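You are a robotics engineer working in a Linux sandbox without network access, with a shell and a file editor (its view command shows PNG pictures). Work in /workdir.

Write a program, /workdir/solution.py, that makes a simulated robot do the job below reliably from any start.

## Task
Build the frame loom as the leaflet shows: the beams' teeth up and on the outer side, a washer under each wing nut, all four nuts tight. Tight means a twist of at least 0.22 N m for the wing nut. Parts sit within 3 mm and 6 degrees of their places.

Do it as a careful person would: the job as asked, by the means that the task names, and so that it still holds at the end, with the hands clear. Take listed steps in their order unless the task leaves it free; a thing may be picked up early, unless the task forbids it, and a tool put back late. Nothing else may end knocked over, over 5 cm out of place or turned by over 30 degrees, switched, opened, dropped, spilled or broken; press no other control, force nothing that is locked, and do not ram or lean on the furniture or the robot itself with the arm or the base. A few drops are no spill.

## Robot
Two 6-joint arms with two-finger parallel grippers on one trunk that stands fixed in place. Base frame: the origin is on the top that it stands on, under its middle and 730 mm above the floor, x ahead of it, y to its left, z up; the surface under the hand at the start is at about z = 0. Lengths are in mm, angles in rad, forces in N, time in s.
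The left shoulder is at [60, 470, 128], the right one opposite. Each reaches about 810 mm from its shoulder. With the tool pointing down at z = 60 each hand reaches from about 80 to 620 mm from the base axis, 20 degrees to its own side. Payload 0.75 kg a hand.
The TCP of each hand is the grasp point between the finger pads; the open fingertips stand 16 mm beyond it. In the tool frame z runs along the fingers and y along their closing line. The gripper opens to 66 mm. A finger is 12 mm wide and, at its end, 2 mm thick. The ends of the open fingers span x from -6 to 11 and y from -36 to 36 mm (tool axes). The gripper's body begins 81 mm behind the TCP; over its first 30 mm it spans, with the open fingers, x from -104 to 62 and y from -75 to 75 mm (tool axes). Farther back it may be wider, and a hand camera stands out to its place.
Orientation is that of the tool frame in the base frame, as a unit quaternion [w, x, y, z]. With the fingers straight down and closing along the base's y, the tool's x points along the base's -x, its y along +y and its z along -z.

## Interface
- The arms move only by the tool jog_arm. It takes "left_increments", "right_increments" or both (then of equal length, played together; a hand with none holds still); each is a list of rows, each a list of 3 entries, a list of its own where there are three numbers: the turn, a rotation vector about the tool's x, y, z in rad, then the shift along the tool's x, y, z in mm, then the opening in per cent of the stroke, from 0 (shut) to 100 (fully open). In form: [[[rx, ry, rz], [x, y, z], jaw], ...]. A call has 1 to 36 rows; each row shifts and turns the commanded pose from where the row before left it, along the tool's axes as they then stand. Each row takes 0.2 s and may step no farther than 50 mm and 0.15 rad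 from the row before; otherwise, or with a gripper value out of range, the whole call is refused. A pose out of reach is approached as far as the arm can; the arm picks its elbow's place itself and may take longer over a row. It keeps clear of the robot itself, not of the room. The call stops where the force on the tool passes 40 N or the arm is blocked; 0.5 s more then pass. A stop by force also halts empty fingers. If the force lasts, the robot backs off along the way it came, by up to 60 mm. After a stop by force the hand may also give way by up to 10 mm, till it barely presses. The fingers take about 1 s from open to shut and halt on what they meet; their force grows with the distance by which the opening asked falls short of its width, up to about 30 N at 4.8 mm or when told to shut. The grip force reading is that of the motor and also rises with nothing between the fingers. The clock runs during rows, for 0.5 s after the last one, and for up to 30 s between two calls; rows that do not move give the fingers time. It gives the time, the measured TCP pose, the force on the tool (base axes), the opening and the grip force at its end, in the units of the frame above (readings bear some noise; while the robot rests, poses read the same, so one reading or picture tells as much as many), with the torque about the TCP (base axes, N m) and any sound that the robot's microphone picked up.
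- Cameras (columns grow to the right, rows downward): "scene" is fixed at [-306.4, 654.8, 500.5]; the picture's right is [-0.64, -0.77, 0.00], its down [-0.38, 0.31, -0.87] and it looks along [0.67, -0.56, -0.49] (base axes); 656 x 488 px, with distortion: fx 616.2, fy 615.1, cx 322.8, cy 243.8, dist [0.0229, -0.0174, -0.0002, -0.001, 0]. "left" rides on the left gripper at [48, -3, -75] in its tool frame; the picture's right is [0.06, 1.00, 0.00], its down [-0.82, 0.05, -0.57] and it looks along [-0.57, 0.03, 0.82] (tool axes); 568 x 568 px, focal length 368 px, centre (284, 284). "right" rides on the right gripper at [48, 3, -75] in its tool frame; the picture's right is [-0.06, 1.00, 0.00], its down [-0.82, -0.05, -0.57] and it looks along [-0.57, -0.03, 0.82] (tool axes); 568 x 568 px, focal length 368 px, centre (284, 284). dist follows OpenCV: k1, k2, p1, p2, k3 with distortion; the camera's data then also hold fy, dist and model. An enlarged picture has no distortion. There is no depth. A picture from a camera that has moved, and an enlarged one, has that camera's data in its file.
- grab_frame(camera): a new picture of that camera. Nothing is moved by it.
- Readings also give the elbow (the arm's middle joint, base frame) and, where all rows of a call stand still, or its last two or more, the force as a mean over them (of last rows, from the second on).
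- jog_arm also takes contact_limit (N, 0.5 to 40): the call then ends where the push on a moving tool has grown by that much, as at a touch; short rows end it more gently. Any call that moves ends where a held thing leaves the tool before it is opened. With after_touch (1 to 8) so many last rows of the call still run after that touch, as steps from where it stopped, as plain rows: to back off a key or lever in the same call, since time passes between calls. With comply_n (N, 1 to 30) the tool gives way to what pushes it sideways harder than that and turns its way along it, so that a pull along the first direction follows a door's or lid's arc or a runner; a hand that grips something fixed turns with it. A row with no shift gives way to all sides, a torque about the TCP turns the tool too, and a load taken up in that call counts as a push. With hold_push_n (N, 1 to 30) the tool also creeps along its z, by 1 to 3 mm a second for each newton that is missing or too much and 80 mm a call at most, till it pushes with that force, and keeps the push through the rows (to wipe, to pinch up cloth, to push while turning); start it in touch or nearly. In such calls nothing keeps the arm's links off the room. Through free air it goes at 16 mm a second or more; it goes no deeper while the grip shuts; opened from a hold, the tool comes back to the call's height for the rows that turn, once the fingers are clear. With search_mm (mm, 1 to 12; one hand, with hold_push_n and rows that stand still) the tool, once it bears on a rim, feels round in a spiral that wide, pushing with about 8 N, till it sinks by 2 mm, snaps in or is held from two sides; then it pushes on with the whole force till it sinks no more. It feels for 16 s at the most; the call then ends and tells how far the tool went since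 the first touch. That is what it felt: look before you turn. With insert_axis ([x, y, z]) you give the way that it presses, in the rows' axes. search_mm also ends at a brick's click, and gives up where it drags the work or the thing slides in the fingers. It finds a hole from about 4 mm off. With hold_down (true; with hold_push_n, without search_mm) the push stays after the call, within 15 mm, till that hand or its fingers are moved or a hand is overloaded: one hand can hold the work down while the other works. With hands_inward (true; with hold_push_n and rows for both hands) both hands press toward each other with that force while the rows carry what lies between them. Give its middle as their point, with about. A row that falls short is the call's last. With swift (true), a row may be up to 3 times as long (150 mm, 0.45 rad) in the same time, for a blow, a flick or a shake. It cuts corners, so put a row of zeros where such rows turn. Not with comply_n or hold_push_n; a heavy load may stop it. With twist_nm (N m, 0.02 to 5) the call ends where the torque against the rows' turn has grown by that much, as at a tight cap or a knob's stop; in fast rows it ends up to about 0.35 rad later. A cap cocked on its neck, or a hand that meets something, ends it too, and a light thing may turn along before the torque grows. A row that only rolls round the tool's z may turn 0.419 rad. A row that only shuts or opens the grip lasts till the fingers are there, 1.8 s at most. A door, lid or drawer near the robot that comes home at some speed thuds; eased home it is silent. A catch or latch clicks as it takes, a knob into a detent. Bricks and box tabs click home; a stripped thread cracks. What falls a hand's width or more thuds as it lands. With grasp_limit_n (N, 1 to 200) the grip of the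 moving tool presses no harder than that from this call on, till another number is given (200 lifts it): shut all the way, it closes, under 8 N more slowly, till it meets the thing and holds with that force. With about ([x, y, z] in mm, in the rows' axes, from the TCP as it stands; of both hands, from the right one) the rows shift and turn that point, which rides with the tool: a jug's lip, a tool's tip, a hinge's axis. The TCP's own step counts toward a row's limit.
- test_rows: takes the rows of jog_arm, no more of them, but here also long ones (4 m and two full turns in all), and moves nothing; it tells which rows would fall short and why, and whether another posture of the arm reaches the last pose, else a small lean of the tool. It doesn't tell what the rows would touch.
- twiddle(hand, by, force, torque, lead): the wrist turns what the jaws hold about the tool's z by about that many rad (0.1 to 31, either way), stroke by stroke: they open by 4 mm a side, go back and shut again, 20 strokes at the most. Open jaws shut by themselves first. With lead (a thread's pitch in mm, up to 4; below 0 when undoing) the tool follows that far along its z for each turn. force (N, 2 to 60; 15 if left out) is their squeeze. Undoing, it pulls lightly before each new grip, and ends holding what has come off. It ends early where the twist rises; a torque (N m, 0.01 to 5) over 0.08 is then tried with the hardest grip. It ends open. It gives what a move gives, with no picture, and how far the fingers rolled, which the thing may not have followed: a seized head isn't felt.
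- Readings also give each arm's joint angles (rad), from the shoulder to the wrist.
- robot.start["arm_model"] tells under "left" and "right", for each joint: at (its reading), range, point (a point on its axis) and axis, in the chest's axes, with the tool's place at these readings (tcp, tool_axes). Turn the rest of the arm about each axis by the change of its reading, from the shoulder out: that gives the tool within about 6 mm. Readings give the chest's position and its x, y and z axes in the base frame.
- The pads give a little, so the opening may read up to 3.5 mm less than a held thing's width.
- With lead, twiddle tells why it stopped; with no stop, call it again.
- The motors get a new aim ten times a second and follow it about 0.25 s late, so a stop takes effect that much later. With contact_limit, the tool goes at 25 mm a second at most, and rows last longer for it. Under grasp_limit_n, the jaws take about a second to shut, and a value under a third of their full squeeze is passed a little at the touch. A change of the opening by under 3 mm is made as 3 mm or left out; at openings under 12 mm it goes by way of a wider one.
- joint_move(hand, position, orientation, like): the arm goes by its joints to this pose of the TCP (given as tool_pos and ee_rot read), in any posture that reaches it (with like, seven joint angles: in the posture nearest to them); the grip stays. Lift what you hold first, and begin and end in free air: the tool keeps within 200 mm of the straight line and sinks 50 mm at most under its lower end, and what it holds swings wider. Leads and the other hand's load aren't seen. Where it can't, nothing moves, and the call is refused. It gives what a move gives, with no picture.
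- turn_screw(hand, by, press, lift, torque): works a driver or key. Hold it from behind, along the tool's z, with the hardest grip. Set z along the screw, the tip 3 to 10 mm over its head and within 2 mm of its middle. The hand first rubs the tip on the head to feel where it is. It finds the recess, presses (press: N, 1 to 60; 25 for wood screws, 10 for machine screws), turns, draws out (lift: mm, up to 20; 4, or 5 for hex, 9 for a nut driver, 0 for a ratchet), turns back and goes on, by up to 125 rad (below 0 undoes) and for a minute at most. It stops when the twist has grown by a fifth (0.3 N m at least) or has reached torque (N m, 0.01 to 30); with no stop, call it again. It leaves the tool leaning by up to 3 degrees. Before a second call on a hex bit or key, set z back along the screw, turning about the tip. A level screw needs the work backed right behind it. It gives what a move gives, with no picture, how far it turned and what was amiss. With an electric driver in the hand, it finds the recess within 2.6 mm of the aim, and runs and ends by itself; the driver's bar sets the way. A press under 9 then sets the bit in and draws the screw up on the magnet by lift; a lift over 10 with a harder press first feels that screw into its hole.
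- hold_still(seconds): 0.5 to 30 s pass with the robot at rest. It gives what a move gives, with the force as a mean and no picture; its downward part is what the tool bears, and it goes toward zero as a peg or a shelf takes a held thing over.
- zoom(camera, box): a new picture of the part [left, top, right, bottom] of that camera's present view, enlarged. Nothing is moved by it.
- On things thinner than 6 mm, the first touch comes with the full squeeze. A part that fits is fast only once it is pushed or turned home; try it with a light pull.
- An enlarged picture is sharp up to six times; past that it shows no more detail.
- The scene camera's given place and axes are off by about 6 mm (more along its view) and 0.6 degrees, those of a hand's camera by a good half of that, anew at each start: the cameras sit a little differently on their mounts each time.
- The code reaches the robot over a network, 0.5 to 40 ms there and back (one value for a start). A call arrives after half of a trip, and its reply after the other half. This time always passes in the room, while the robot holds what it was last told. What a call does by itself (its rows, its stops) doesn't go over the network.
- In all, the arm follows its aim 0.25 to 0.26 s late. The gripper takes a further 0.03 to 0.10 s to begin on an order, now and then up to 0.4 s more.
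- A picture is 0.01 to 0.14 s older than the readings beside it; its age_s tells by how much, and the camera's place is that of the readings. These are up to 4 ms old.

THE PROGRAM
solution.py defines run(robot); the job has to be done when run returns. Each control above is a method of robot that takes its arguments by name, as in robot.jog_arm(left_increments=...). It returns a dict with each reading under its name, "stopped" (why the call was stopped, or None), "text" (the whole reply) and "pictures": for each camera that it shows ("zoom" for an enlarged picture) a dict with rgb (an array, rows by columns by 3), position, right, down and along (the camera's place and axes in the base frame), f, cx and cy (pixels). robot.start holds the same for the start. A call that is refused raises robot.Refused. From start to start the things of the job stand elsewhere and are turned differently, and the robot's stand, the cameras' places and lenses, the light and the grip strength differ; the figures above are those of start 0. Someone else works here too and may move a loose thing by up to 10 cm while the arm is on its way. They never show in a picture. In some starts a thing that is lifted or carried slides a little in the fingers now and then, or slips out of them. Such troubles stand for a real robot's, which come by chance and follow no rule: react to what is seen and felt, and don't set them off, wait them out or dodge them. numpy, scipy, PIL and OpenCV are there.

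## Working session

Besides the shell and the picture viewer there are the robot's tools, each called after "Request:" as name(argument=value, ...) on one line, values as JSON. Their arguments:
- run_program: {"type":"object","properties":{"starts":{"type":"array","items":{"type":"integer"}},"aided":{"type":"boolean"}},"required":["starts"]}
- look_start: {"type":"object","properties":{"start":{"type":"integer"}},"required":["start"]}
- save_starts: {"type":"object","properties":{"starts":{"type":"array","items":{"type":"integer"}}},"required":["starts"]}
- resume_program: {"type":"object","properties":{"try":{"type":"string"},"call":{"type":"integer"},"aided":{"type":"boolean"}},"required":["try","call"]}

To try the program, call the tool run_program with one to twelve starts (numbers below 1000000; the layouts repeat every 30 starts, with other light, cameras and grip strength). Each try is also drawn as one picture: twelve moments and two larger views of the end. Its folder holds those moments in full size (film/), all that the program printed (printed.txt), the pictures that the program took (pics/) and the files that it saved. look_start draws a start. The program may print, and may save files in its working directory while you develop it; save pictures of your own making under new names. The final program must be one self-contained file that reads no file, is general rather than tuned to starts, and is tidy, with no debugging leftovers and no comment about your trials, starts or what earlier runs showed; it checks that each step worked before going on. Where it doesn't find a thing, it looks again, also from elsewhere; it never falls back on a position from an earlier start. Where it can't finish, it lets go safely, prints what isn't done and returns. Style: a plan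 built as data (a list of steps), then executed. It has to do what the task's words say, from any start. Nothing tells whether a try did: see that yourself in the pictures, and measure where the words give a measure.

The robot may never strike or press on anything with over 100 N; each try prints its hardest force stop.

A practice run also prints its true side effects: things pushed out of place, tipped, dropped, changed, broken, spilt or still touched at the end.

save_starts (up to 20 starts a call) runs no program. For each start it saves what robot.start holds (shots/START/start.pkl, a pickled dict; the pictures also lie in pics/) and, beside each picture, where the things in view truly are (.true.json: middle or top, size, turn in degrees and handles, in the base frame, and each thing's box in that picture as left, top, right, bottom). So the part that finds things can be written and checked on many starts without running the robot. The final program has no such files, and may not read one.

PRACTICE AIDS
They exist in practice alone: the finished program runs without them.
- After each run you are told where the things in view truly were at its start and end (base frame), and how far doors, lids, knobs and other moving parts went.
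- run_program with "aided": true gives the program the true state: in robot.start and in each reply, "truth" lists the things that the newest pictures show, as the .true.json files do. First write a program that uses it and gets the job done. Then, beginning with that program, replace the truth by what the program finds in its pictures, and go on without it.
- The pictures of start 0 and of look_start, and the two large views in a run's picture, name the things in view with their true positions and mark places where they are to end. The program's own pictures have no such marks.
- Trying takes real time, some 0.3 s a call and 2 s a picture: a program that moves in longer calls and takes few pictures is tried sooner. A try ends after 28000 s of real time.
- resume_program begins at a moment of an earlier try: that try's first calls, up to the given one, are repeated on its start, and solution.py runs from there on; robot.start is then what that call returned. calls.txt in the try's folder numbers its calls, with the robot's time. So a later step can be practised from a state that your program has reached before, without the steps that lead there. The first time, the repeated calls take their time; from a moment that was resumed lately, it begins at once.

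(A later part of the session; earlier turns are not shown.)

```bash
cd /workdir; ls -R runs/004_start13; cat runs/004_start13/calls.txt; head -c 600 runs/004_start13/printed.txt; cd runs/004_start13/pics; python3 -c "
from PIL import Image
import glob
fs=sorted(glob.glob('*zoom*.png'));print(fs)
W=Image.new('RGB',(1312,980))
for i,f in enumerate(fs[1:5]): W.paste(Image.open(f),((i%2)*656,(i//2)*490))
W.save('/workdir/tmp/a.png')
"
```

```text
runs/004_start13:
calls.txt
film
film.png
pics
printed.txt
solution.py

runs/004_start13/film:
00_0s.png
01_0s.png
02_0s.png
03_0s.png
04_0s.png
05_0s.png
06_1s.png
07_1s.png
08_1s.png
09_1s.png
10_1s.png
11_1s.png

runs/004_start13/pics:
000_left.json
000_left.png
000_right.json
000_right.png
000_scene.json
000_scene.png
001_zoom.json
001_zoom.png
002_zoom.json
002_zoom.png
003_zoom.json
003_zoom.png
004_zoom.json
004_zoom.png
005_zoom.json
005_zoom.png
006_left.json
006_left.png
1 0.0 s zoom
2 0.1 s zoom
3 0.1 s zoom
4 0.1 s zoom
5 0.1 s zoom
6 0.1 s grab_frame
7 1.3 s jog_arm
['Refused', 'start']
[{'name': 'loom frame', 'centre': [363.0, 79.0, 23.0], 'size': [300.0, 198.0, 45.0], 'yaw': -88.0, 'tilt': 0, 'foot_top_z': [0.0, 45.0]}, {'name': 'warp beam', 'centre': [330.0, 305.0, 12.0], 'size': [30.0, 210.0, 23.0], 'yaw': 79.0, 'tilt': 0, 'foot_top_z': [0.0, 23.0]}, {'name': 'warp beam', 'centre': [390.0, 371.0, 12.0], 'size': [30.0, 210.0, 23.0], 'yaw': -90.0, 'tilt': 0, 'foot_top_z': [0.0, 23.0]}, {'name': 'washer', 'centre': [344.0, -128.0, 17.0], 'size': [18.0, 18.0, 2.0], 'yaw': 90.0, 'tilt': 0, 'foot_top_z': [16.0, 18.0]}, {'name': 'washer', 'centre': [388.0, -['001_zoom.png', '002_zoom.png', '003_zoom.png', '004_zoom.png', '005_zoom.png']
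```

View /workdir/tmp/a.png

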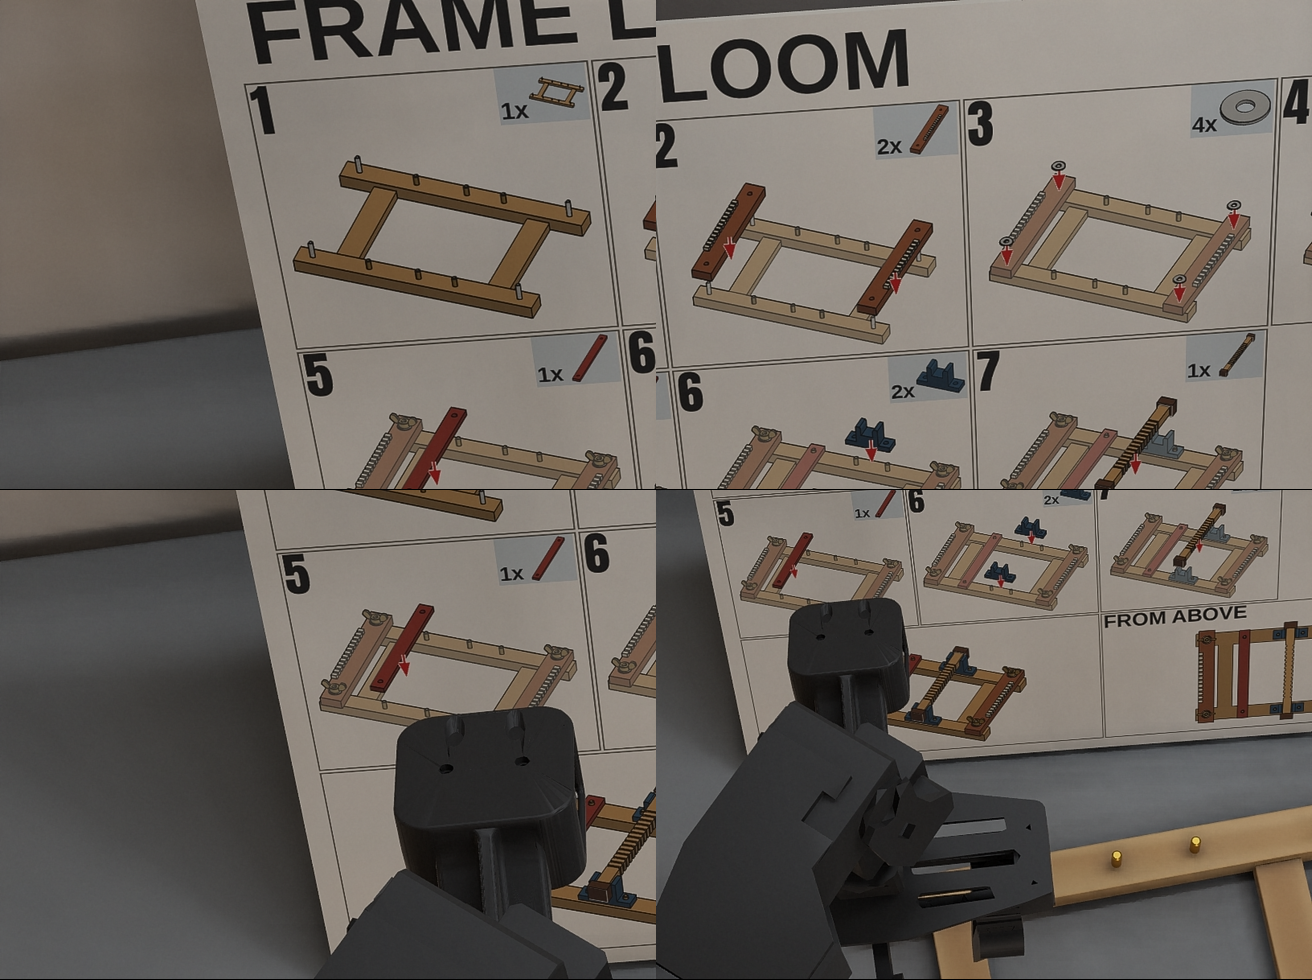

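```bash
cd /workdir; python3 - <<'E'
import json,collections
S=collections.defaultdict(set)
for s in range(30):
    for c in ['scene','left','right']:
        for t in json.load(open(f'shots/{s}/pics/000_{c}.true.json'))['things']:
            S[t['name']].add((tuple(t['size']),tuple(t['foot_top_z']),t['tilt']))
for k,v in S.items(): print(k,v)
E
cat > solution.py <<'E'
import numpy as np, time, os, sys
def run(robot):
    print(os.getcwd(), os.path.exists('/workdir/tools'), os.cpu_count(), sys.version)
    def j(rows,tag,**k):
        t=time.time()
        r=robot.jog_arm(left_increments=rows,**k)
        print(tag,r['clock'],r['left_tool_pos'],r['left_ee_rot'],r['left_force'],r['left_joint angles'],r['stopped'],round(time.time()-t,2))
        return r
    Z=[0,0,0]
    j([[Z,Z,100]],'zero')
    j([[Z,Z,100]]*5,'zero')
    for ax in range(3):
        for sg in (1,-1):
            for i in range(8):
                v=[0,0,0]; v[ax]=sg*1.0
                j([[Z,v,100]],f'ax{ax} {sg}')
    for ax in range(3):
        for sg in (1,-1):
            v=[0,0,0]; v[ax]=sg*20.0
            j([[Z,v,100]]*2,f'big ax{ax} {sg}')
            j([[Z,Z,100]]*4,f'   rest')
    t=time.time(); r=robot.hold_still(seconds=10); print(r['left_tool_pos'],time.time()-t)
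    t=time.time(); r=robot.grab_frame(camera='left'); print(time.time()-t)
    t=time.time(); r=robot.grab_frame(camera='left'); print(time.time()-t)
    t=time.time(); r=robot.zoom(camera='left',box=[100,100,300,300]); print(time.time()-t)
    t=time.time(); r=robot.zoom(camera='left',box=[100,100,300,200]); print(time.time()-t,r['pictures']['zoom']['rgb'].shape)
    t=time.time(); r=robot.test_rows(left_increments=[[Z,[0,0,-900],100]]); print(time.time()-t,r)
    t=time.time(); a=np.random.rand(1000,1000); (a@a); print('matmul',time.time()-t)
E
```

```text
loom frame {((300.0, 198.0, 45.0), (0.0, 45.0), 0)}
warp beam {((30.0, 210.0, 23.0), (0.0, 23.0), 0)}
washer {((18.0, 18.0, 2.0), (16.0, 18.0), 0)}
heddle block {((64.0, 20.0, 40.0), (0.0, 40.0), 0)}
heddle bar {((24.0, 222.0, 24.0), (0.0, 24.0), 0)}
lease stick {((20.0, 200.0, 9.0), (0.0, 9.0), 0)}
wing nut {((35.0, 14.0, 18.0), (0.0, 14.0), 90), ((35.0, 14.0, 18.0), (9.0, 23.0), 90), ((35.0, 14.0, 18.0), (-6.0, 19.0), 95), ((35.0, 14.0, 18.0), (8.0, 22.0), 90), ((35.0, 14.0, 18.0), (0.0, 17.0), 79), ((35.0, 14.0, 18.0), (-6.0, 23.0), 110), ((35.0, 14.0, 18.0), (-5.0, 19.0), 90), ((35.0, 14.0, 18.0), (-5.0, 17.0), 121), ((35.0, 14.0, 18.0), (-5.0, 18.0), 90), ((35.0, 14.0, 18.0), (-4.0, 18.0), 130), ((35.0, 14.0, 18.0), (0.0, 17.0), 80)}
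parts board {((130.0, 170.0, 16.0), (0.0, 16.0), 0)}
leaflet {((420.0, 193.0, 265.0), (0.0, 265.0), 0)}
```

Request:
run_program(starts=[13])

```text
start 13: the program ran to its end; ended at 61 s after 68 calls; force stops 0; side effects: none; picture: runs/005_start13/film.png
truly, at the start (base frame, mm): loom frame middle [363.0, 79.0, 23.0], turned -88.0 degrees; warp beam middle [330.0, 305.0, 12.0], turned 79.0 degrees; warp beam middle [390.0, 371.0, 12.0], turned -90.0 degrees; washer middle [344.0, -128.0, 17.0], turned 90.0 degrees; washer middle [388.0, -128.0, 17.0], turned 90.0 degrees; washer middle [432.0, -128.0, 17.0], turned 90.0 degrees; washer middle [476.0, -128.0, 17.0], turned 90.0 degrees; heddle block middle [257.0, -172.0, 20.0], turned -163.0 degrees; heddle block middle [328.0, -315.0, 20.0], turned -93.0 degrees; heddle bar middle [384.0, 431.0, 12.0], turned -94.0 degrees; lease stick middle [186.0, 86.0, 5.0], turned -19.0 degrees; wing nut middle [160.0, -10.0, 16.0], turned -92.0 degrees; wing nut middle [289.0, -238.0, 7.0], turned -35.0 degrees; wing nut middle [199.0, -59.0, 7.0], turned 22.0 degrees; wing nut middle [536.0, -183.0, 7.0], turned -18.0 degrees; parts board middle [410.0, -160.0, 8.0], turned -90.0 degrees
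truly, at the end (base frame, mm): loom frame middle [363.0, 79.0, 23.0], turned -88.0 degrees; warp beam middle [330.0, 305.0, 12.0], turned 79.0 degrees; warp beam middle [390.0, 371.0, 12.0], turned -90.0 degrees; washer middle [344.0, -128.0, 17.0], turned 90.0 degrees; washer middle [388.0, -128.0, 17.0], turned 90.0 degrees; washer middle [432.0, -128.0, 17.0], turned 90.0 degrees; washer middle [476.0, -128.0, 17.0], turned 90.0 degrees; heddle block middle [257.0, -172.0, 20.0], turned -163.0 degrees; heddle block middle [328.0, -315.0, 20.0], turned -93.0 degrees; heddle bar middle [384.0, 431.0, 12.0], turned -94.0 degrees; lease stick middle [186.0, 86.0, 5.0], turned -19.0 degrees; wing nut middle [160.0, -10.0, 16.0], turned -92.0 degrees; wing nut middle [289.0, -238.0, 7.0], turned -35.0 degrees; wing nut middle [199.0, -59.0, 7.0], turned 22.0 degrees; wing nut middle [536.0, -183.0, 7.0], turned -18.0 degrees; parts board middle [410.0, -160.0, 8.0], turned -90.0 degrees
6.2 [364.1, 206.9, 209.7] [-0.01, 0.001, 1.0, 0.01] [-2.2, 1.9, -0.4] [0.714, 0.164, 0.0, 1.424, -0.002, 1.583, 0.71] None 1.11
ax2 -1 36.9 [364.1, 206.8, 210.6] [-0.01, 0.001, 1.0, 0.01] [-0.9, 1.4, -0.9] [0.714, 0.164, 0.0, 1.421, -0.002, 1.585, 0.71] None 0.65
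big ax0 1 37.9 [327.6, 205.5, 209.7] [-0.009, 0.002, 1.0, 0.011] [2.3, -2.0, 0.4] [0.78, 0.075, 0.0, 1.539, -0.002, 1.555, 0.775] None 0.77
   rest 39.2 [327.2, 205.8, 209.3] [-0.009, 0.002, 1.0, 0.01] [2.2, -1.1, 0.7] [0.78, 0.075, 0.0, 1.541, -0.002, 1.555, 0.777] None 0.99
big ax0 -1 40.1 [361.3, 205.3, 211.2] [-0.008, 0.001, 1.0, 0.009] [-1.2, 1.9, -0.9] [0.723, 0.157, 0.0, 1.428, -0.002, 1.581, 0.721] None 0.83
   rest 41.4 [361.6, 205.1, 211.5] [-0.008, 0.001, 1.0, 0.009] [-2.0, 1.3, -1.7] [0.723, 0.157, 0.0, 1.426, -0.002, 1.581, 0.719] None 1.12
big ax1 1 42.4 [364.9, 241.1, 209.1] [-0.011, 0.001, 1.0, 0.01] [2.6, -1.5, 0.1] [0.646, 0.093, 0.0, 1.518, -0.002, 1.559, 0.642] None 1.19
   rest 43.7 [364.1, 241.7, 208.6] [-0.011, 0.001, 1.0, 0.01] [2.7, -1.8, 1.2] [0.646, 0.091, 0.0, 1.525, -0.002, 1.555, 0.642] None 1.02
big ax1 -1 44.6 [364.0, 208.5, 211.1] [-0.008, 0.003, 1.0, 0.009] [-1.8, 1.7, -1.3] [0.712, 0.157, 0.0, 1.429, -0.002, 1.58, 0.705] None 0.76
   rest 45.9 [364.3, 208.1, 211.4] [-0.008, 0.003, 1.0, 0.009] [-2.5, 1.8, -1.3] [0.712, 0.157, 0.0, 1.426, -0.002, 1.581, 0.707] None 1.0
big ax2 1 46.9 [366.4, 206.0, 176.3] [-0.004, 0.001, 1.0, 0.004] [-0.1, -0.9, 0.6] [0.712, 0.168, 0.0, 1.529, -0.002, 1.456, 0.71] None 0.8
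   rest 48.2 [366.2, 205.9, 175.7] [-0.004, 0.001, 1.0, 0.004] [1.2, 0.0, 1.6] [0.712, 0.169, 0.0, 1.531, -0.002, 1.454, 0.71] None 1.88
big ax2 -1 49.1 [363.2, 205.7, 206.2] [-0.012, 0.001, 1.0, 0.012] [-1.3, 1.5, -1.9] [0.717, 0.169, 0.0, 1.428, -0.002, 1.581, 0.716] None 0.8
   rest 50.4 [363.1, 205.8, 207.2] [-0.012, 0.001, 1.0, 0.012] [-0.2, 1.5, -1.0] [0.717, 0.169, 0.0, 1.424, -0.002, 1.583, 0.716] None 1.12
[363.5, 204.8, 208.9] 7.685640811920166
1.9443306922912598
0.9799213409423828
0.8785748481750488
1.1404612064361572 (568, 568, 3)
0.2921791076660156 {'stopped': None, 'text': 'left hand would fall short: row 1 (row 1: joint 5 at its end (1 is at the shoulder); short by 754.0 mm and 0.0 rad; no clear posture reaches the last pose from here)', 'left hand would fall short': 'row 1 (row 1: joint 5 at its end (1 is at the shoulder); short by 754.0 mm and 0.0 rad; no clear posture reaches the last pose from here)', 'pictures': {}}
matmul 0.05883049964904785
```

```bash
cd /workdir; cat $(ls -d runs/*|tail -1)/printed.txt
```

```text
/workdir/runs/005_start13 True 2 3.13.15 (main, Aug  5 2026, 12:25:43) [GCC 15.3.0]
zero 0.8 [364.4, 205.2, 212.0] [-0.009, 0.002, 1.0, 0.009] [-0.2, -0.2, 0.1] [0.717, 0.168, 0.0, 1.41, -0.002, 1.59, 0.712] None 0.54
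zero 2.3 [364.4, 205.2, 212.1] [-0.009, 0.002, 1.0, 0.009] [-1.1, 0.9, 0.1] [0.717, 0.168, 0.0, 1.41, -0.002, 1.59, 0.712] None 1.23
ax0 1 3.0 [364.4, 205.2, 212.1] [-0.009, 0.002, 1.0, 0.009] [0.6, -0.8, 0.4] [0.717, 0.168, 0.0, 1.41, -0.002, 1.59, 0.712] None 0.51
ax0 1 3.7 [364.4, 205.2, 212.0] [-0.009, 0.002, 1.0, 0.009] [1.1, -1.4, 0.4] [0.717, 0.168, 0.0, 1.41, -0.002, 1.59, 0.712] None 0.44
ax0 1 4.4 [364.2, 205.1, 212.0] [-0.009, 0.001, 1.0, 0.009] [1.4, -1.5, 1.2] [0.717, 0.168, 0.0, 1.41, -0.002, 1.588, 0.714] None 0.6
ax0 1 5.2 [363.2, 204.7, 211.1] [-0.01, 0.001, 1.0, 0.011] [1.6, -1.2, 0.2] [0.719, 0.168, 0.0, 1.415, -0.002, 1.588, 0.716] None 0.55
ax0 1 5.9 [362.9, 204.7, 210.9] [-0.01, 0.001, 1.0, 0.011] [3.0, -1.5, 1.0] [0.721, 0.168, 0.0, 1.415, -0.002, 1.588, 0.717] None 1.15
ax0 1 6.6 [362.3, 205.2, 209.0] [-0.011, 0.001, 1.0, 0.011] [2.4, -2.1, 1.3] [0.721, 0.166, 0.0, 1.422, -0.002, 1.587, 0.717] None 0.57
ax0 1 7.3 [360.8, 205.1, 209.5] [-0.01, 0.001, 1.0, 0.01] [2.5, -2.6, 0.9] [0.723, 0.161, 0.0, 1.428, -0.002, 1.583, 0.721] None 0.64
ax0 1 8.1 [360.7, 205.1, 209.5] [-0.01, 0.001, 1.0, 0.01] [3.0, -1.9, 0.7] [0.723, 0.161, 0.0, 1.428, -0.002, 1.583, 0.721] None 0.56
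ax0 -1 8.8 [360.6, 205.1, 209.5] [-0.01, 0.001, 1.0, 0.01] [2.3, -1.3, 0.3] [0.723, 0.161, 0.0, 1.428, -0.002, 1.583, 0.721] None 0.66
ax0 -1 9.5 [360.7, 204.9, 209.5] [-0.01, 0.001, 1.0, 0.01] [2.0, -1.8, 1.4] [0.723, 0.161, 0.0, 1.428, -0.002, 1.581, 0.721] None 0.59
ax0 -1 10.2 [360.7, 204.9, 209.5] [-0.01, 0.001, 1.0, 0.01] [2.6, -1.0, 1.3] [0.724, 0.161, 0.0, 1.429, -0.002, 1.581, 0.721] None 0.59
ax0 -1 10.9 [360.6, 204.9, 209.5] [-0.01, 0.001, 1.0, 0.01] [-0.1, -0.5, -0.6] [0.724, 0.161, 0.0, 1.429, -0.002, 1.581, 0.721] None 0.98
ax0 -1 11.7 [360.7, 204.8, 209.6] [-0.01, 0.001, 1.0, 0.01] [-0.7, 0.4, -1.0] [0.724, 0.161, 0.0, 1.428, -0.002, 1.581, 0.721] None 0.59
ax0 -1 12.4 [360.6, 205.2, 210.3] [-0.01, 0.001, 1.0, 0.01] [-1.9, 1.8, -1.2] [0.724, 0.161, 0.0, 1.426, -0.002, 1.585, 0.721] None 0.58
ax0 -1 13.1 [361.1, 204.7, 211.1] [-0.01, 0.001, 1.0, 0.01] [-1.4, 1.5, -0.9] [0.724, 0.161, 0.0, 1.422, -0.002, 1.585, 0.721] None 0.51
ax0 -1 13.8 [362.0, 203.9, 213.3] [-0.008, 0.001, 1.0, 0.009] [-3.4, 1.3, -2.1] [0.723, 0.162, 0.0, 1.412, -0.002, 1.59, 0.721] None 0.6
ax1 1 14.6 [362.7, 204.3, 213.2] [-0.008, 0.002, 1.0, 0.009] [-0.9, 0.7, 0.2] [0.721, 0.162, 0.0, 1.412, -0.002, 1.59, 0.717] None 0.56
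ax1 1 15.3 [363.0, 204.2, 213.2] [-0.007, 0.002, 1.0, 0.008] [0.0, -1.7, 0.4] [0.721, 0.162, 0.0, 1.412, -0.002, 1.588, 0.717] None 0.49
ax1 1 16.0 [363.2, 204.6, 213.1] [-0.007, 0.002, 1.0, 0.008] [0.4, -0.4, 0.6] [0.721, 0.162, 0.0, 1.414, -0.002, 1.588, 0.716] None 1.51
ax1 1 16.7 [364.2, 205.6, 213.0] [-0.007, 0.002, 1.0, 0.008] [0.5, -1.8, 0.9] [0.717, 0.162, 0.0, 1.414, -0.002, 1.587, 0.712] None 0.55
ax1 1 17.4 [364.7, 206.6, 212.3] [-0.008, 0.002, 1.0, 0.009] [2.1, -1.4, 1.0] [0.714, 0.162, 0.0, 1.415, -0.002, 1.587, 0.709] None 0.66
ax1 1 18.2 [364.4, 208.3, 210.2] [-0.01, 0.002, 1.0, 0.011] [2.3, -2.8, 0.5] [0.712, 0.162, 0.0, 1.424, -0.002, 1.585, 0.707] None 0.54
ax1 1 18.9 [364.3, 208.6, 209.4] [-0.011, 0.002, 1.0, 0.011] [2.3, -2.1, 0.9] [0.71, 0.162, 0.0, 1.428, -0.002, 1.583, 0.707] None 0.51
ax1 1 19.6 [363.6, 209.1, 208.8] [-0.011, 0.002, 1.0, 0.011] [2.5, -2.1, 1.6] [0.71, 0.159, 0.0, 1.433, -0.002, 1.58, 0.707] None 0.56
ax1 -1 20.3 [363.9, 209.6, 208.8] [-0.011, 0.002, 1.0, 0.011] [1.8, -2.0, 0.4] [0.709, 0.159, 0.0, 1.433, -0.002, 1.58, 0.705] None 0.61
ax1 -1 21.1 [364.1, 209.8, 208.9] [-0.011, 0.002, 1.0, 0.011] [1.0, -1.7, -0.5] [0.709, 0.159, 0.0, 1.433, -0.002, 1.58, 0.705] None 1.18
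ax1 -1 21.8 [364.1, 209.8, 209.0] [-0.011, 0.002, 1.0, 0.011] [0.0, -0.1, -0.2] [0.709, 0.159, 0.0, 1.433, -0.002, 1.58, 0.705] None 0.57
ax1 -1 22.5 [364.0, 209.9, 209.1] [-0.011, 0.002, 1.0, 0.011] [-0.2, 0.3, -0.8] [0.709, 0.159, 0.0, 1.431, -0.002, 1.581, 0.705] None 0.59
ax1 -1 23.2 [363.8, 210.0, 209.3] [-0.011, 0.002, 1.0, 0.011] [-0.6, 0.9, -1.5] [0.709, 0.159, 0.0, 1.431, -0.002, 1.583, 0.705] None 0.58
ax1 -1 23.9 [364.4, 209.2, 210.9] [-0.01, 0.002, 1.0, 0.01] [-2.0, 2.2, -1.3] [0.709, 0.159, 0.0, 1.426, -0.002, 1.585, 0.705] None 0.54
ax1 -1 24.7 [364.1, 208.7, 211.0] [-0.01, 0.001, 1.0, 0.01] [-0.7, 0.9, -2.4] [0.71, 0.159, 0.0, 1.426, -0.002, 1.585, 0.709] None 0.47
ax1 -1 25.4 [363.7, 207.9, 211.2] [-0.01, 0.001, 1.0, 0.01] [-2.0, 1.9, -1.5] [0.714, 0.159, 0.0, 1.424, -0.002, 1.585, 0.71] None 0.56
ax2 1 26.1 [363.7, 207.8, 211.3] [-0.009, 0.001, 1.0, 0.01] [-1.0, 0.8, 0.4] [0.714, 0.159, 0.0, 1.424, -0.002, 1.585, 0.71] None 0.94
ax2 1 26.8 [364.0, 207.4, 211.4] [-0.009, 0.001, 1.0, 0.009] [-0.6, 2.0, -0.8] [0.714, 0.159, 0.0, 1.424, -0.002, 1.583, 0.71] None 0.6
ax2 1 27.6 [364.4, 207.0, 211.0] [-0.008, 0.001, 1.0, 0.008] [-1.7, 1.9, -1.0] [0.714, 0.161, 0.0, 1.424, -0.002, 1.581, 0.71] None 0.63
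ax2 1 28.3 [364.4, 206.8, 209.9] [-0.008, 0.001, 1.0, 0.009] [-1.4, 1.9, -0.7] [0.714, 0.162, 0.0, 1.422, -0.002, 1.58, 0.71] None 0.55
ax2 1 29.0 [365.6, 205.6, 209.9] [-0.005, 0.001, 1.0, 0.006] [0.9, -0.6, 0.4] [0.714, 0.162, 0.0, 1.424, -0.002, 1.573, 0.71] None 0.47
ax2 1 29.7 [365.6, 205.6, 209.9] [-0.005, 0.001, 1.0, 0.006] [0.1, 0.1, 0.9] [0.714, 0.162, 0.0, 1.424, -0.002, 1.573, 0.71] None 0.59
ax2 1 30.4 [366.5, 205.0, 209.3] [-0.003, 0.001, 1.0, 0.004] [0.3, -0.2, 1.0] [0.714, 0.162, 0.0, 1.426, -0.002, 1.566, 0.71] None 0.56
ax2 1 31.2 [366.4, 205.0, 209.1] [-0.003, 0.001, 1.0, 0.004] [0.3, -0.8, 1.0] [0.714, 0.162, 0.0, 1.426, -0.002, 1.566, 0.71] None 1.52
ax2 -1 31.9 [366.3, 205.1, 209.0] [-0.003, 0.001, 1.0, 0.005] [0.0, 0.4, 0.4] [0.714, 0.164, 0.0, 1.426, -0.002, 1.566, 0.71] None 0.61
ax2 -1 32.6 [366.3, 205.1, 208.9] [-0.004, 0.001, 1.0, 0.005] [-0.1, -0.3, 0.8] [0.714, 0.164, 0.0, 1.426, -0.002, 1.566, 0.71] None 0.63
ax2 -1 33.3 [365.8, 205.5, 208.9] [-0.005, 0.001, 1.0, 0.006] [0.6, -0.3, 1.3] [0.714, 0.164, 0.0, 1.426, -0.002, 1.567, 0.71] None 0.57
ax2 -1 34.0 [364.8, 206.1, 208.8] [-0.007, 0.001, 1.0, 0.008] [0.1, 0.9, -1.3] [0.714, 0.164, 0.0, 1.426, -0.002, 1.574, 0.71] None 0.63
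ax2 -1 34.8 [364.8, 206.1, 208.9] [-0.007, 0.001, 1.0, 0.008] [-0.8, 0.3, -0.1] [0.714, 0.164, 0.0, 1.426, -0.002, 1.574, 0.71] None 0.5
ax2 -1 35.5 [364.3, 206.7, 209.0] [-0.009, 0.001, 1.0, 0.01] [-2.1, 1.2, -1.5] [0.714, 0.164, 0.0, 1.426, -0.002, 1.578, 0.71] None 0.67
ax2 -1 36.2 [364.1, 206.9, 209.7] [-0.01, 0.001, 1.0, 0.01] [-2.2, 1.9, -0.4] [0.714, 0.164, 0.0, 1.424, -0.002, 1.583, 0.71] None 1.11
ax2 -1 36.9 [364.1, 206.8, 210.6] [-0.01, 0.001, 1.0, 0.01] [-0.9, 1.4, -0.9] [0.714, 0.164, 0.0, 1.421, -0.002, 1.585, 0.71] None 0.65
big ax0 1 37.9 [327.6, 205.5, 209.7] [-0.009, 0.002, 1.0, 0.011] [2.3, -2.0, 0.4] [0.78, 0.075, 0.0, 1.539, -0.002, 1.555, 0.775] None 0.77
   rest 39.2 [327.2, 205.8, 209.3] [-0.009, 0.002, 1.0, 0.01] [2.2, -1.1, 0.7] [0.78, 0.075, 0.0, 1.541, -0.002, 1.555, 0.777] None 0.99
big ax0 -1 40.1 [361.3, 205.3, 211.2] [-0.008, 0.001, 1.0, 0.009] [-1.2, 1.9, -0.9] [0.723, 0.157, 0.0, 1.428, -0.002, 1.581, 0.721] None 0.83
   rest 41.4 [361.6, 205.1, 211.5] [-0.008, 0.001, 1.0, 0.009] [-2.0, 1.3, -1.7] [0.723, 0.157, 0.0, 1.426, -0.002, 1.581, 0.719] None 1.12
big ax1 1 42.4 [364.9, 241.1, 209.1] [-0.011, 0.001, 1.0, 0.01] [2.6, -1.5, 0.1] [0.646, 0.093, 0.0, 1.518, -0.002, 1.559, 0.642] None 1.19
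   rest 43.7 [364.1, 241.7, 208.6] [-0.011, 0.001, 1.0, 0.01] [2.7, -1.8, 1.2] [0.646, 0.091, 0.0, 1.525, -0.002, 1.555, 0.642] None 1.02
big ax1 -1 44.6 [364.0, 208.5, 211.1] [-0.008, 0.003, 1.0, 0.009] [-1.8, 1.7, -1.3] [0.712, 0.157, 0.0, 1.429, -0.002, 1.58, 0.705] None 0.76
   rest 45.9 [364.3, 208.1, 211.4] [-0.008, 0.003, 1.0, 0.009] [-2.5, 1.8, -1.3] [0.712, 0.157, 0.0, 1.426, -0.002, 1.581, 0.707] None 1.0
big ax2 1 46.9 [366.4, 206.0, 176.3] [-0.004, 0.001, 1.0, 0.004] [-0.1, -0.9, 0.6] [0.712, 0.168, 0.0, 1.529, -0.002, 1.456, 0.71] None 0.8
   rest 48.2 [366.2, 205.9, 175.7] [-0.004, 0.001, 1.0, 0.004] [1.2, 0.0, 1.6] [0.712, 0.169, 0.0, 1.531, -0.002, 1.454, 0.71] None 1.88
big ax2 -1 49.1 [363.2, 205.7, 206.2] [-0.012, 0.001, 1.0, 0.012] [-1.3, 1.5, -1.9] [0.717, 0.169, 0.0, 1.428, -0.002, 1.581, 0.716] None 0.8
   rest 50.4 [363.1, 205.8, 207.2] [-0.012, 0.001, 1.0, 0.012] [-0.2, 1.5, -1.0] [0.717, 0.169, 0.0, 1.424, -0.002, 1.583, 0.716] None 1.12
[363.5, 204.8, 208.9] 7.685640811920166
1.9443306922912598
0.9799213409423828
0.8785748481750488
1.1404612064361572 (568, 568, 3)
0.2921791076660156 {'stopped': None, 'text': 'left hand would fall short: row 1 (row 1: joint 5 at its end (1 is at the shoulder); short by 754.0 mm and 0.0 rad; no clear posture reaches the last pose from here)', 'left hand would fall short': 'row 1 (row 1: joint 5 at its end (1 is at the shoulder); short by 754.0 mm and 0.0 rad; no clear posture reaches the last pose from here)', 'pictures': {}}
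matmul 0.05883049964904785
```

```bash
cd /workdir; cat > tools/kin.py <<'E'
import pickle,numpy as np
from scipy.spatial.transform import Rotation as Ro
np.set_printoptions(precision=4,suppress=True,linewidth=150)
def fk(m,q):
    R=np.eye(3);t=np.zeros(3)
    for i in range(7):
        if i==2: continue
        a=np.array(m['axis'][i]);a/=np.linalg.norm(a);p=np.array(m['point'][i])
        Ri=Ro.from_rotvec(a*(q[i]-m['at'][i])).as_matrix()
        t=t+R@(p-Ri@p);R=R@Ri
    return R@np.array(m['tool_axes']).T,R@np.array(m['tcp'])+t,R,t
for s in [0,1,2,5]:
    d=pickle.load(open(f'shots/{s}/start.pkl','rb'))
    for h in ['left','right']:
        m=d['arm_model'][h]
        R,p,_,_=fk(m,np.zeros(7))
        print(s,h,p,R.T.ravel())
        if s==0:
          for i in range(7):
            if i==2: continue
            q=np.array(m['at']);q[:i]=0
            _,_,Rr,t=fk(m,q)
            print('   ',i,Rr@m['point'][i]+t,Rr@m['axis'][i],m['range'][i])
        c=d['pictures'][h]
        Rt=Ro.from_quat(np.roll(d[h+'_ee_rot'],-1)).as_matrix()
        print('  cam',Rt.T@(c['position']-d[h+'_tool_pos']),Rt.T@c['right'],Rt.T@c['along'],c['f'],c['cx'],c['cy'],c['rgb'].shape)
print(sorted((round(pickle.load(open(f'shots/{s}/start.pkl','rb'))['pictures']['left']['f']),round(pickle.load(open(f'shots/{s}/start.pkl','rb'))['pictures']['scene']['f'])) for s in range(30)))
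print([pickle.load(open(f'shots/{s}/start.pkl','rb'))['chest position'] for s in range(0,30,3)])
E
python3 tools/kin.py
```

```text
0 left [119.4091 470.0198 799.8626] [ 1.     -0.0009  0.0008  0.0009  1.     -0.     -0.0008  0.      1.    ]
    0 [ 60. 470. -48.] [ 0.  0. -1.] [-3.05433, 3.05433]
    1 [ 60. 470.  -0.] [0.0001 1.     0.    ] [-1.81514, 1.22173]
    3 [119.5233 469.9451 300.0539] [ 0.0001  1.     -0.    ] [0.03491, 3.10669]
    4 [119.5463 469.9667 500.0703] [ 0.0001 -0.     -1.    ] [-3.05433, 3.05433]
    5 [119.5086 470.0166 600.1109] [ 0.  1. -0.] [-1.8326, 2.19911]
    6 [119.5185 469.9684 704.8386] [ 0. -0. -1.] [-3.05433, 3.05433]
  cam [ 46.9335  -3.2373 -74.6189] [ 0.0586  0.9983 -0.0006] [-0.5728  0.0342  0.8191] 368.1 284.0 284.0 (568, 568, 3)
0 right [ 119.4277 -470.0253  799.7678] [ 1.      0.0009  0.0008 -0.001   1.      0.     -0.0007 -0.0001  1.    ]
    0 [  60. -470.  -48.] [0. 0. 1.] [-3.05433, 3.05433]
    1 [  60. -470.    0.] [-0.0001  1.      0.    ] [-1.81514, 1.22173]
    3 [ 119.5511 -469.9492  299.9928] [-0.0001  1.     -0.    ] [0.03491, 3.10669]
    4 [ 119.5237 -469.9605  500.0081] [-0.     -0.0001  1.0001] [-3.05433, 3.05433]
    5 [ 119.51   -469.9661  600.0157] [-0.0001  1.      0.0001] [-1.8326, 2.19911]
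    6 [ 119.5164 -470.0194  704.7437] [ 0.0001 -0.0001  1.    ] [-3.05433, 3.05433]
  cam [ 47.8193   2.6232 -74.6928] [-0.0598  0.9982 -0.0015] [-0.5727 -0.0331  0.819 ] 368.1 284.0 284.0 (568, 568, 3)
1 left [119.5414 470.0383 799.8098] [ 1.     -0.0008  0.0008  0.0008  1.     -0.     -0.0008 -0.      1.    ]
  cam [ 48.1383  -1.7435 -74.4637] [ 0.0608  0.9982 -0.0009] [-0.5754  0.0357  0.8171] 368.1 284.0 284.0 (568, 568, 3)
1 right [ 119.4481 -469.9622  799.7335] [ 1.      0.0009  0.0007 -0.0008  1.     -0.     -0.0007  0.      1.    ]
  cam [ 48.0219   3.0301 -74.6981] [-0.0599  0.9981  0.0002] [-0.5756 -0.0349  0.817 ] 368.1 284.0 284.0 (568, 568, 3)
2 left [119.3885 470.0067 799.7536] [ 1.     -0.0008  0.0008  0.0009  1.      0.0001 -0.0008 -0.0001  1.    ]
  cam [ 48.8363  -1.7984 -74.3603] [0.0605 0.9982 0.0026] [-0.5747  0.0326  0.8177] 368.1 284.0 284.0 (568, 568, 3)
2 right [ 119.381  -469.9081  799.7543] [ 1.      0.0006  0.0008 -0.0006  1.      0.     -0.0008 -0.0001  1.    ]
  cam [ 48.2358   2.9416 -74.7847] [-0.0572  0.9984  0.0026] [-0.574  -0.0349  0.8181] 368.1 284.0 284.0 (568, 568, 3)
5 left [119.4187 470.0657 799.7547] [ 1.     -0.0008  0.0009  0.0008  1.     -0.0001 -0.0009  0.      1.    ]
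  cam [ 49.1958  -1.8969 -74.65  ] [0.0596 0.9982 0.0011] [-0.574   0.0335  0.8182] 368.1 284.0 284.0 (568, 568, 3)
5 right [ 119.5573 -470.008   799.7741] [ 1.      0.0008  0.0007 -0.0008  1.     -0.     -0.0007  0.      1.    ]
  cam [ 47.9725   2.7314 -74.7036] [-0.0581  0.9983  0.0007] [-0.5745 -0.034   0.8178] 368.1 284.0 284.0 (568, 568, 3)
[(368, 483), (368, 502), (368, 516), (368, 596), (368, 601), (368, 601), (368, 601), (368, 601), (368, 602), (368, 603), (368, 610), (368, 612), (368, 616), (368, 621), (368, 625), (368, 626), (368, 631), (368, 633), (368, 639), (368, 639), (368, 642), (368, 642), (368, 649), (368, 651), (368, 657), (368, 657), (368, 660), (368, 660), (368, 660), (368, 660)]
[[-0.0, 0.1, 128.2], [-0.1, -0.1, 128.3], [0.1, -0.1, 128.1], [0.1, -0.1, 128.2], [0.0, -0.1, 128.0], [0.1, -0.1, 128.2], [-0.2, -0.0, 128.0], [-0.1, -0.1, 127.8], [-0.1, -0.1, 128.2], [0.2, 0.0, 128.0]]
```

```bash
cd /workdir; mkdir -p dev; cat > dev/lib0.py <<'E'
import numpy as np, time, pickle, cv2
from scipy.spatial.transform import Rotation as Ro
np.set_printoptions(precision=2,suppress=True,linewidth=160)
def rv(v): return Ro.from_rotvec(np.asarray(v,float)).as_matrix()
def logr(R): return Ro.from_matrix(R).as_rotvec()
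def Rz(a): return rv([0,0,a])
def Ry(a): return rv([0,a,0])
def Rx(a): return rv([a,0,0])
def pose(R=None,p=(0,0,0)):
    T=np.eye(4)
    if R is not None: T[:3,:3]=R
    T[:3,3]=p; return T
def inv(T): return pose(T[:3,:3].T,-T[:3,:3].T@T[:3,3])
DOWN=np.diag([-1.,1,-1])
def down(p,yaw=0,pitch=0): return pose(Rz(np.radians(yaw))@DOWN@Ry(np.radians(pitch)),p)
SH={'left':np.array([60,470,128.1]),'right':np.array([60,-470,128.1])}
def chain(side,q):
    F=[];T=pose(Rz(q[0]),SH[side]);F.append(T)
    T=T@pose(Ry(q[1]));F.append(T)
    T=T@pose(Ry(q[2]),(59.55,0,300));F.append(T)
    T=T@pose(Rz(q[3]),(0,0,200));F.append(T)
    T=T@pose(Ry(q[4]),(0,0,100));F.append(T)
    T=T@pose(Rz(q[5]),(0,0,104.7));F.append(T)
    F.append(T@pose(None,(0,0,95.1)))
    return F
def fk(side,q): return chain(side,q)[-1]
def jac(side,q):
    F=chain(side,q);p=F[-1][:3,3];J=np.zeros((6,6))
    for i,ax in enumerate((2,1,1,2,1,2)):
        a=F[i][:3,ax];J[:3,i]=np.cross(a,p-F[i][:3,3]);J[3:,i]=a
    return J
def wrap(a): return (a+np.pi)%(2*np.pi)-np.pi
def ik(side,T,near=None):
    w=T[:3,3]-199.8*T[:3,2]-SH[side]
    q0=np.arctan2(w[1],w[0]);r=np.hypot(w[0],w[1]);d=np.hypot(r,w[2])
    L1=np.hypot(59.55,300);a0=np.arctan2(59.55,300)
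    c=(d*d-L1*L1-300**2)/(2*L1*300)
    if abs(c)>1: return None
    e=np.arccos(c)
    q1=np.arctan2(r,w[2])-np.arctan2(300*np.sin(e),L1+300*np.cos(e))-a0
    q2=e+a0
    M=(Rz(q0)@Ry(q1+q2)).T@T[:3,:3]
    s=[]
    for sg in (1,-1):
        q4=sg*np.arccos(np.clip(M[2,2],-1,1))
        s.append(np.array([q0,q1,q2,np.arctan2(sg*M[1,2],sg*M[0,2]),q4,np.arctan2(sg*M[2,1],-sg*M[2,0])]))
    if near is None: return s[0]
    return min(s,key=lambda q:np.abs(q-near)[3:].sum())
def readq(r,side):
    q=np.delete(np.array(r[side+'_joint angles']),2)
    if side=='left': q=q*[-1,1,1,-1,1,-1]
    return q
def readT(r,side): return pose(Ro.from_quat(np.roll(r[side+'_ee_rot'],-1)).as_matrix(),r[side+'_tool_pos'])
class Bot:
    def __init__(s,robot):
        s.robot=robot;s.r=robot.start;s.cmd={h:readT(s.r,h) for h in SH};s.jaw={h:100 for h in SH};s.log=[];s.n=0
    def rec(s,kind,r,**k):
        s.n+=1
        d={a:b for a,b in r.items() if a!='pictures'}
        d['pics']={c:{a:b for a,b in p.items() if a!='rgb'} for c,p in r.get('pictures',{}).items()}
        if 'clock' in r: s.r=r
        s.log.append(dict(n=s.n,kind=kind,r=d,cmd={h:T.copy() for h,T in s.cmd.items()},last={a:b for a,b in s.r.items() if a!='pictures'},**k))
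        pickle.dump(s.log,open('log.pkl','wb'))
        return r
    def rows(s,h,Ts,jaw=None):
        if jaw is not None: s.jaw[h]=jaw
        out=[]
        for T in Ts:
            D=inv(s.cmd[h])@T;out.append([logr(D[:3,:3]).tolist(),D[:3,3].tolist(),float(s.jaw[h])]);s.cmd[h]=T
        return out
    def line(s,A,B,step=35,rstep=0.14):
        w=logr(A[:3,:3].T@B[:3,:3]);d=B[:3,3]-A[:3,3]
        n=max(1,int(np.ceil(max(np.linalg.norm(d)/step,np.linalg.norm(w)/rstep))))
        return [pose(A[:3,:3]@rv(w*i/n),A[:3,3]+d*i/n) for i in range(1,n+1)]
    def play(s,h,Ts,jaw=None,**k):
        for i in range(0,len(Ts),36):
            r=s.rec('jog',s.robot.jog_arm(**{h+'_increments':s.rows(h,Ts[i:i+36],jaw)},**k),h=h)
            if r['stopped']: print('STOP',r['stopped']);break
        return r
    def move(s,h,T,jaw=None,rest=2,step=35,**k):
        return s.play(h,s.line(s.cmd[h],T,step)+[T]*rest,jaw,**k)
    def grab(s,c): return s.rec('grab',s.robot.grab_frame(camera=c),h=c)['pictures'][c]
    def zoom(s,c,box): return s.rec('zoom',s.robot.zoom(camera=c,box=[int(b) for b in box]),h=c)['pictures']['zoom']
def camT(p): return pose(np.array([p['right'],p['down'],p['along']]).T,p['position'])
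def proj(p,X):
    c=(np.asarray(X,float)-p['position'])@camT(p)[:3,:3]
    return c[...,:2]/c[...,2:]*p['f']+[p['cx'],p['cy']]
E
cat > solution.py <<'E'
import sys; sys.path.insert(0,'/workdir/dev')
from lib0 import *
def run(robot):
    b=Bot(robot)
    for h in SH:
        print(ik(h,readT(b.r,h)),readq(b.r,h),fk(h,readq(b.r,h))[:3,3],b.r[h+'_tool_pos'])
    def view(h,P,dist,yaw,elev=90,zoom=None):
        # camera axis through P
        pitch=-(90-35-elev)*-1
        T=down([0,0,0],yaw,-(elev-55))
        c=np.array([48,0,-74.7]);a=np.array([-.574,0,.819])
        T[:3,3]=np.array(P)-T[:3,:3]@(c+a*dist)
        print(h,T[:3,3],T[:3,2],ik(h,T))
        r=b.move(h,T);print('  ',np.array(r[h+'_tool_pos'])-T[:3,3],np.degrees(logr(readT(r,h)[:3,:3]@T[:3,:3].T)))
        p=b.grab(h)
        if zoom: b.zoom(h,[284-zoom,284-zoom,284+zoom,284+zoom])
    b.move('right',down([330,-330,250]))
    b.move('left',down([330,420,250],0))
    b.zoom('scene',[200,190,420,370])
    b.zoom('scene',[60,170,260,370])
    view('left',[360,360,10],330,0,80)
    view('left',[350,330,10],220,0,80)
    view('left',[363,79,18],380,0,80)
    view('left',[363,79,18],300,-50,80)
    view('left',[280,150,18],200,-50,70)
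    view('left',[186,86,5],280,-60,70)
    b.move('left',down([330,420,250],0))
    view('right',[257,-172,20],170,45,70,130)
    view('right',[289,-238,7],150,45,80,90)
    view('right',[370,-128,17],160,45,70,160)
    view('right',[199,-59,7],150,60,60,90)
    view('right',[363,79,18],380,40,70)
E
```

```text
(no output)
```

Request:
run_program(starts=[13])

```text
start 13: the program ran to its end; ended at 29 s after 31 calls; force stops 0; side effects: none; picture: runs/006_start13/film.png
truly, at the start (base frame, mm): loom frame middle [363.0, 79.0, 23.0], turned -88.0 degrees; warp beam middle [330.0, 305.0, 12.0], turned 79.0 degrees; warp beam middle [390.0, 371.0, 12.0], turned -90.0 degrees; washer middle [344.0, -128.0, 17.0], turned 90.0 degrees; washer middle [388.0, -128.0, 17.0], turned 90.0 degrees; washer middle [432.0, -128.0, 17.0], turned 90.0 degrees; washer middle [476.0, -128.0, 17.0], turned 90.0 degrees; heddle block middle [257.0, -172.0, 20.0], turned -163.0 degrees; heddle block middle [328.0, -315.0, 20.0], turned -93.0 degrees; heddle bar middle [384.0, 431.0, 12.0], turned -94.0 degrees; lease stick middle [186.0, 86.0, 5.0], turned -19.0 degrees; wing nut middle [160.0, -10.0, 16.0], turned -92.0 degrees; wing nut middle [289.0, -238.0, 7.0], turned -35.0 degrees; wing nut middle [199.0, -59.0, 7.0], turned 22.0 degrees; wing nut middle [536.0, -183.0, 7.0], turned -18.0 degrees; parts board middle [410.0, -160.0, 8.0], turned -90.0 degrees
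truly, at the end (base frame, mm): loom frame middle [363.0, 79.0, 23.0], turned -88.0 degrees; warp beam middle [330.0, 305.0, 12.0], turned 79.0 degrees; warp beam middle [390.0, 371.0, 12.0], turned -90.0 degrees; washer middle [344.0, -128.0, 17.0], turned 90.0 degrees; washer middle [388.0, -128.0, 17.0], turned 90.0 degrees; washer middle [432.0, -128.0, 17.0], turned 90.0 degrees; washer middle [476.0, -128.0, 17.0], turned 90.0 degrees; heddle block middle [225.0, -170.0, 20.0], turned -149.0 degrees; heddle block middle [328.0, -315.0, 20.0], turned -93.0 degrees; heddle bar middle [384.0, 431.0, 12.0], turned -94.0 degrees; lease stick middle [186.0, 86.0, 5.0], turned -19.0 degrees; wing nut middle [160.0, -10.0, 16.0], turned -92.0 degrees; wing nut middle [289.0, -238.0, 7.0], turned -35.0 degrees; wing nut middle [199.0, -59.0, 7.0], turned 22.0 degrees; wing nut middle [536.0, -183.0, 7.0], turned -18.0 degrees; parts board middle [410.0, -160.0, 8.0], turned -90.0 degrees
truly, parts that move: kit box lid flap turns from 90 (shut) to 0 (open) degrees: 0 at the start, 0 to 0 on the way, 0 at the end
[-0.72  0.17  1.41  0.    1.59 -0.71] [-0.72  0.17  1.41 -0.    1.59 -0.71] [364.67 204.4  212.01] [364.6, 204.8, 212.0]
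[0.9  0.25 1.29 0.   1.62 0.89] [0.9  0.25 1.29 0.   1.62 0.89] [ 324.94 -134.11  212.49] [325.2, -134.0, 211.8]
left [149.18 360.   127.48] [ 0.42  0.   -0.91] [-1.53 -0.84  2.62  0.45  1.36 -1.63]
   [ 2.62 -1.6   4.02] [-0.68 -0.54  0.44]
left [234.48 330.    72.51] [ 0.42  0.   -0.91] [-1.   -0.46  2.64  0.52  0.79 -1.34]
   [-2.58  0.6  -1.01] [-0.27 -0.07  0.17]
left [108.86  79.   160.46] [ 0.42  0.   -0.91] [-1.66  0.14  1.68  0.44  1.38 -1.76]
   [ 2.04  0.8  -0.76] [ 0.36 -0.88 -0.04]
left [244.19 220.59 120.49] [ 0.27 -0.32 -0.91] [-0.96 -0.34  2.36  0.06  0.69 -0.12]
   [-0.29 -2.39  1.01] [ 0.12 -0.43  0.01]
left [223.7  217.09  86.77] [ 0.17 -0.2  -0.97] [-1.02 -0.22  2.33  0.06  0.77 -0.18]
   [0.8  3.11 0.23] [ 0.08 -0.37  0.17]
left [111.55 214.95 125.18] [ 0.13 -0.22 -0.97] [-1.45 -0.42  2.36  0.12  0.96 -0.46]
   [ 3.45  1.85 -2.98] [ 0.45 -0.64  0.1 ]
right [ 211.33 -217.67   69.5 ] [ 0.18  0.18 -0.97] [ 1.08 -0.2   2.38 -0.12  0.71  0.37]
   [2.47 1.77 3.6 ] [ 0.57 -0.45  0.01]
right [ 250.19 -276.81   34.54] [ 0.3   0.3  -0.91] [ 0.8  -0.26  2.64 -0.02  0.32  0.02]
   [0.41 1.31 2.06] [ 0.37 -0.21 -0.04]
right [ 329.75 -168.25   60.07] [ 0.18  0.18 -0.97] [ 0.85  0.14  2.   -0.02  0.73  0.08]
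   [ 2.95 -2.45  2.93] [ 0.06 -0.15  0.05]
right [177.92 -95.5   51.65] [ 0.04  0.08 -1.  ] [ 1.28  0.21  1.92 -0.02  0.93  0.24]
   [ 2.78 -0.7   2.65] [-0.   -0.44  0.36]
right [190.23 -65.97 202.43] [ 0.2   0.17 -0.97] [ 1.33  0.08  1.58 -0.16  1.27  0.66]
   [ 0.97 -1.73 -9.03] [-1.37 -0.17  0.04]
```

```bash
cd /workdir; cat > tools/sheet.py <<'E'
import sys,glob
from PIL import Image,ImageDraw
# usage: sheet.py out cols size files...
out,cols,sz=sys.argv[1],int(sys.argv[2]),int(sys.argv[3]);fs=sys.argv[4:]
rows=(len(fs)+cols-1)//cols
W=Image.new('RGB',(cols*sz,rows*sz))
for i,f in enumerate(fs):
    im=Image.open(f).convert('RGB');s=sz/max(im.size);im=im.resize((round(im.width*s),round(im.height*s)),Image.LANCZOS)
    ImageDraw.Draw(im).text((3,3),f.split('/')[-1],fill=(255,255,0))
    W.paste(im,((i%cols)*sz,(i//cols)*sz))
W.save(out,quality=92)
E
R=$(ls -d runs/*|tail -1); cat $R/printed.txt; ls $R/pics/*.png | xargs -n1 basename | tr '\n' ' '; python3 tools/sheet.py tmp/a.jpg 4 492 $(ls $R/pics/*.png | grep -v 000_|head -8); python3 tools/sheet.py tmp/b.jpg 4 492 $(ls $R/pics/*.png | grep -v 000_|tail -n +9|head -8)
```

```text
[-0.72  0.17  1.41  0.    1.59 -0.71] [-0.72  0.17  1.41 -0.    1.59 -0.71] [364.67 204.4  212.01] [364.6, 204.8, 212.0]
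[0.9  0.25 1.29 0.   1.62 0.89] [0.9  0.25 1.29 0.   1.62 0.89] [ 324.94 -134.11  212.49] [325.2, -134.0, 211.8]
left [149.18 360.   127.48] [ 0.42  0.   -0.91] [-1.53 -0.84  2.62  0.45  1.36 -1.63]
   [ 2.62 -1.6   4.02] [-0.68 -0.54  0.44]
left [234.48 330.    72.51] [ 0.42  0.   -0.91] [-1.   -0.46  2.64  0.52  0.79 -1.34]
   [-2.58  0.6  -1.01] [-0.27 -0.07  0.17]
left [108.86  79.   160.46] [ 0.42  0.   -0.91] [-1.66  0.14  1.68  0.44  1.38 -1.76]
   [ 2.04  0.8  -0.76] [ 0.36 -0.88 -0.04]
left [244.19 220.59 120.49] [ 0.27 -0.32 -0.91] [-0.96 -0.34  2.36  0.06  0.69 -0.12]
   [-0.29 -2.39  1.01] [ 0.12 -0.43  0.01]
left [223.7  217.09  86.77] [ 0.17 -0.2  -0.97] [-1.02 -0.22  2.33  0.06  0.77 -0.18]
   [0.8  3.11 0.23] [ 0.08 -0.37  0.17]
left [111.55 214.95 125.18] [ 0.13 -0.22 -0.97] [-1.45 -0.42  2.36  0.12  0.96 -0.46]
   [ 3.45  1.85 -2.98] [ 0.45 -0.64  0.1 ]
right [ 211.33 -217.67   69.5 ] [ 0.18  0.18 -0.97] [ 1.08 -0.2   2.38 -0.12  0.71  0.37]
   [2.47 1.77 3.6 ] [ 0.57 -0.45  0.01]
right [ 250.19 -276.81   34.54] [ 0.3   0.3  -0.91] [ 0.8  -0.26  2.64 -0.02  0.32  0.02]
   [0.41 1.31 2.06] [ 0.37 -0.21 -0.04]
right [ 329.75 -168.25   60.07] [ 0.18  0.18 -0.97] [ 0.85  0.14  2.   -0.02  0.73  0.08]
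   [ 2.95 -2.45  2.93] [ 0.06 -0.15  0.05]
right [177.92 -95.5   51.65] [ 0.04  0.08 -1.  ] [ 1.28  0.21  1.92 -0.02  0.93  0.24]
   [ 2.78 -0.7   2.65] [-0.   -0.44  0.36]
right [190.23 -65.97 202.43] [ 0.2   0.17 -0.97] [ 1.33  0.08  1.58 -0.16  1.27  0.66]
   [ 0.97 -1.73 -9.03] [-1.37 -0.17  0.04]
000_left.png 000_right.png 000_scene.png 003_zoom.png 004_zoom.png 007_left.png 009_left.png 011_left.png 014_left.png 016_left.png 018_left.png 022_right.png 023_zoom.png 025_right.png 026_zoom.png 029_right.png 030_zoom.png 032_right.png 033_zoom.png 035_right.png 
```

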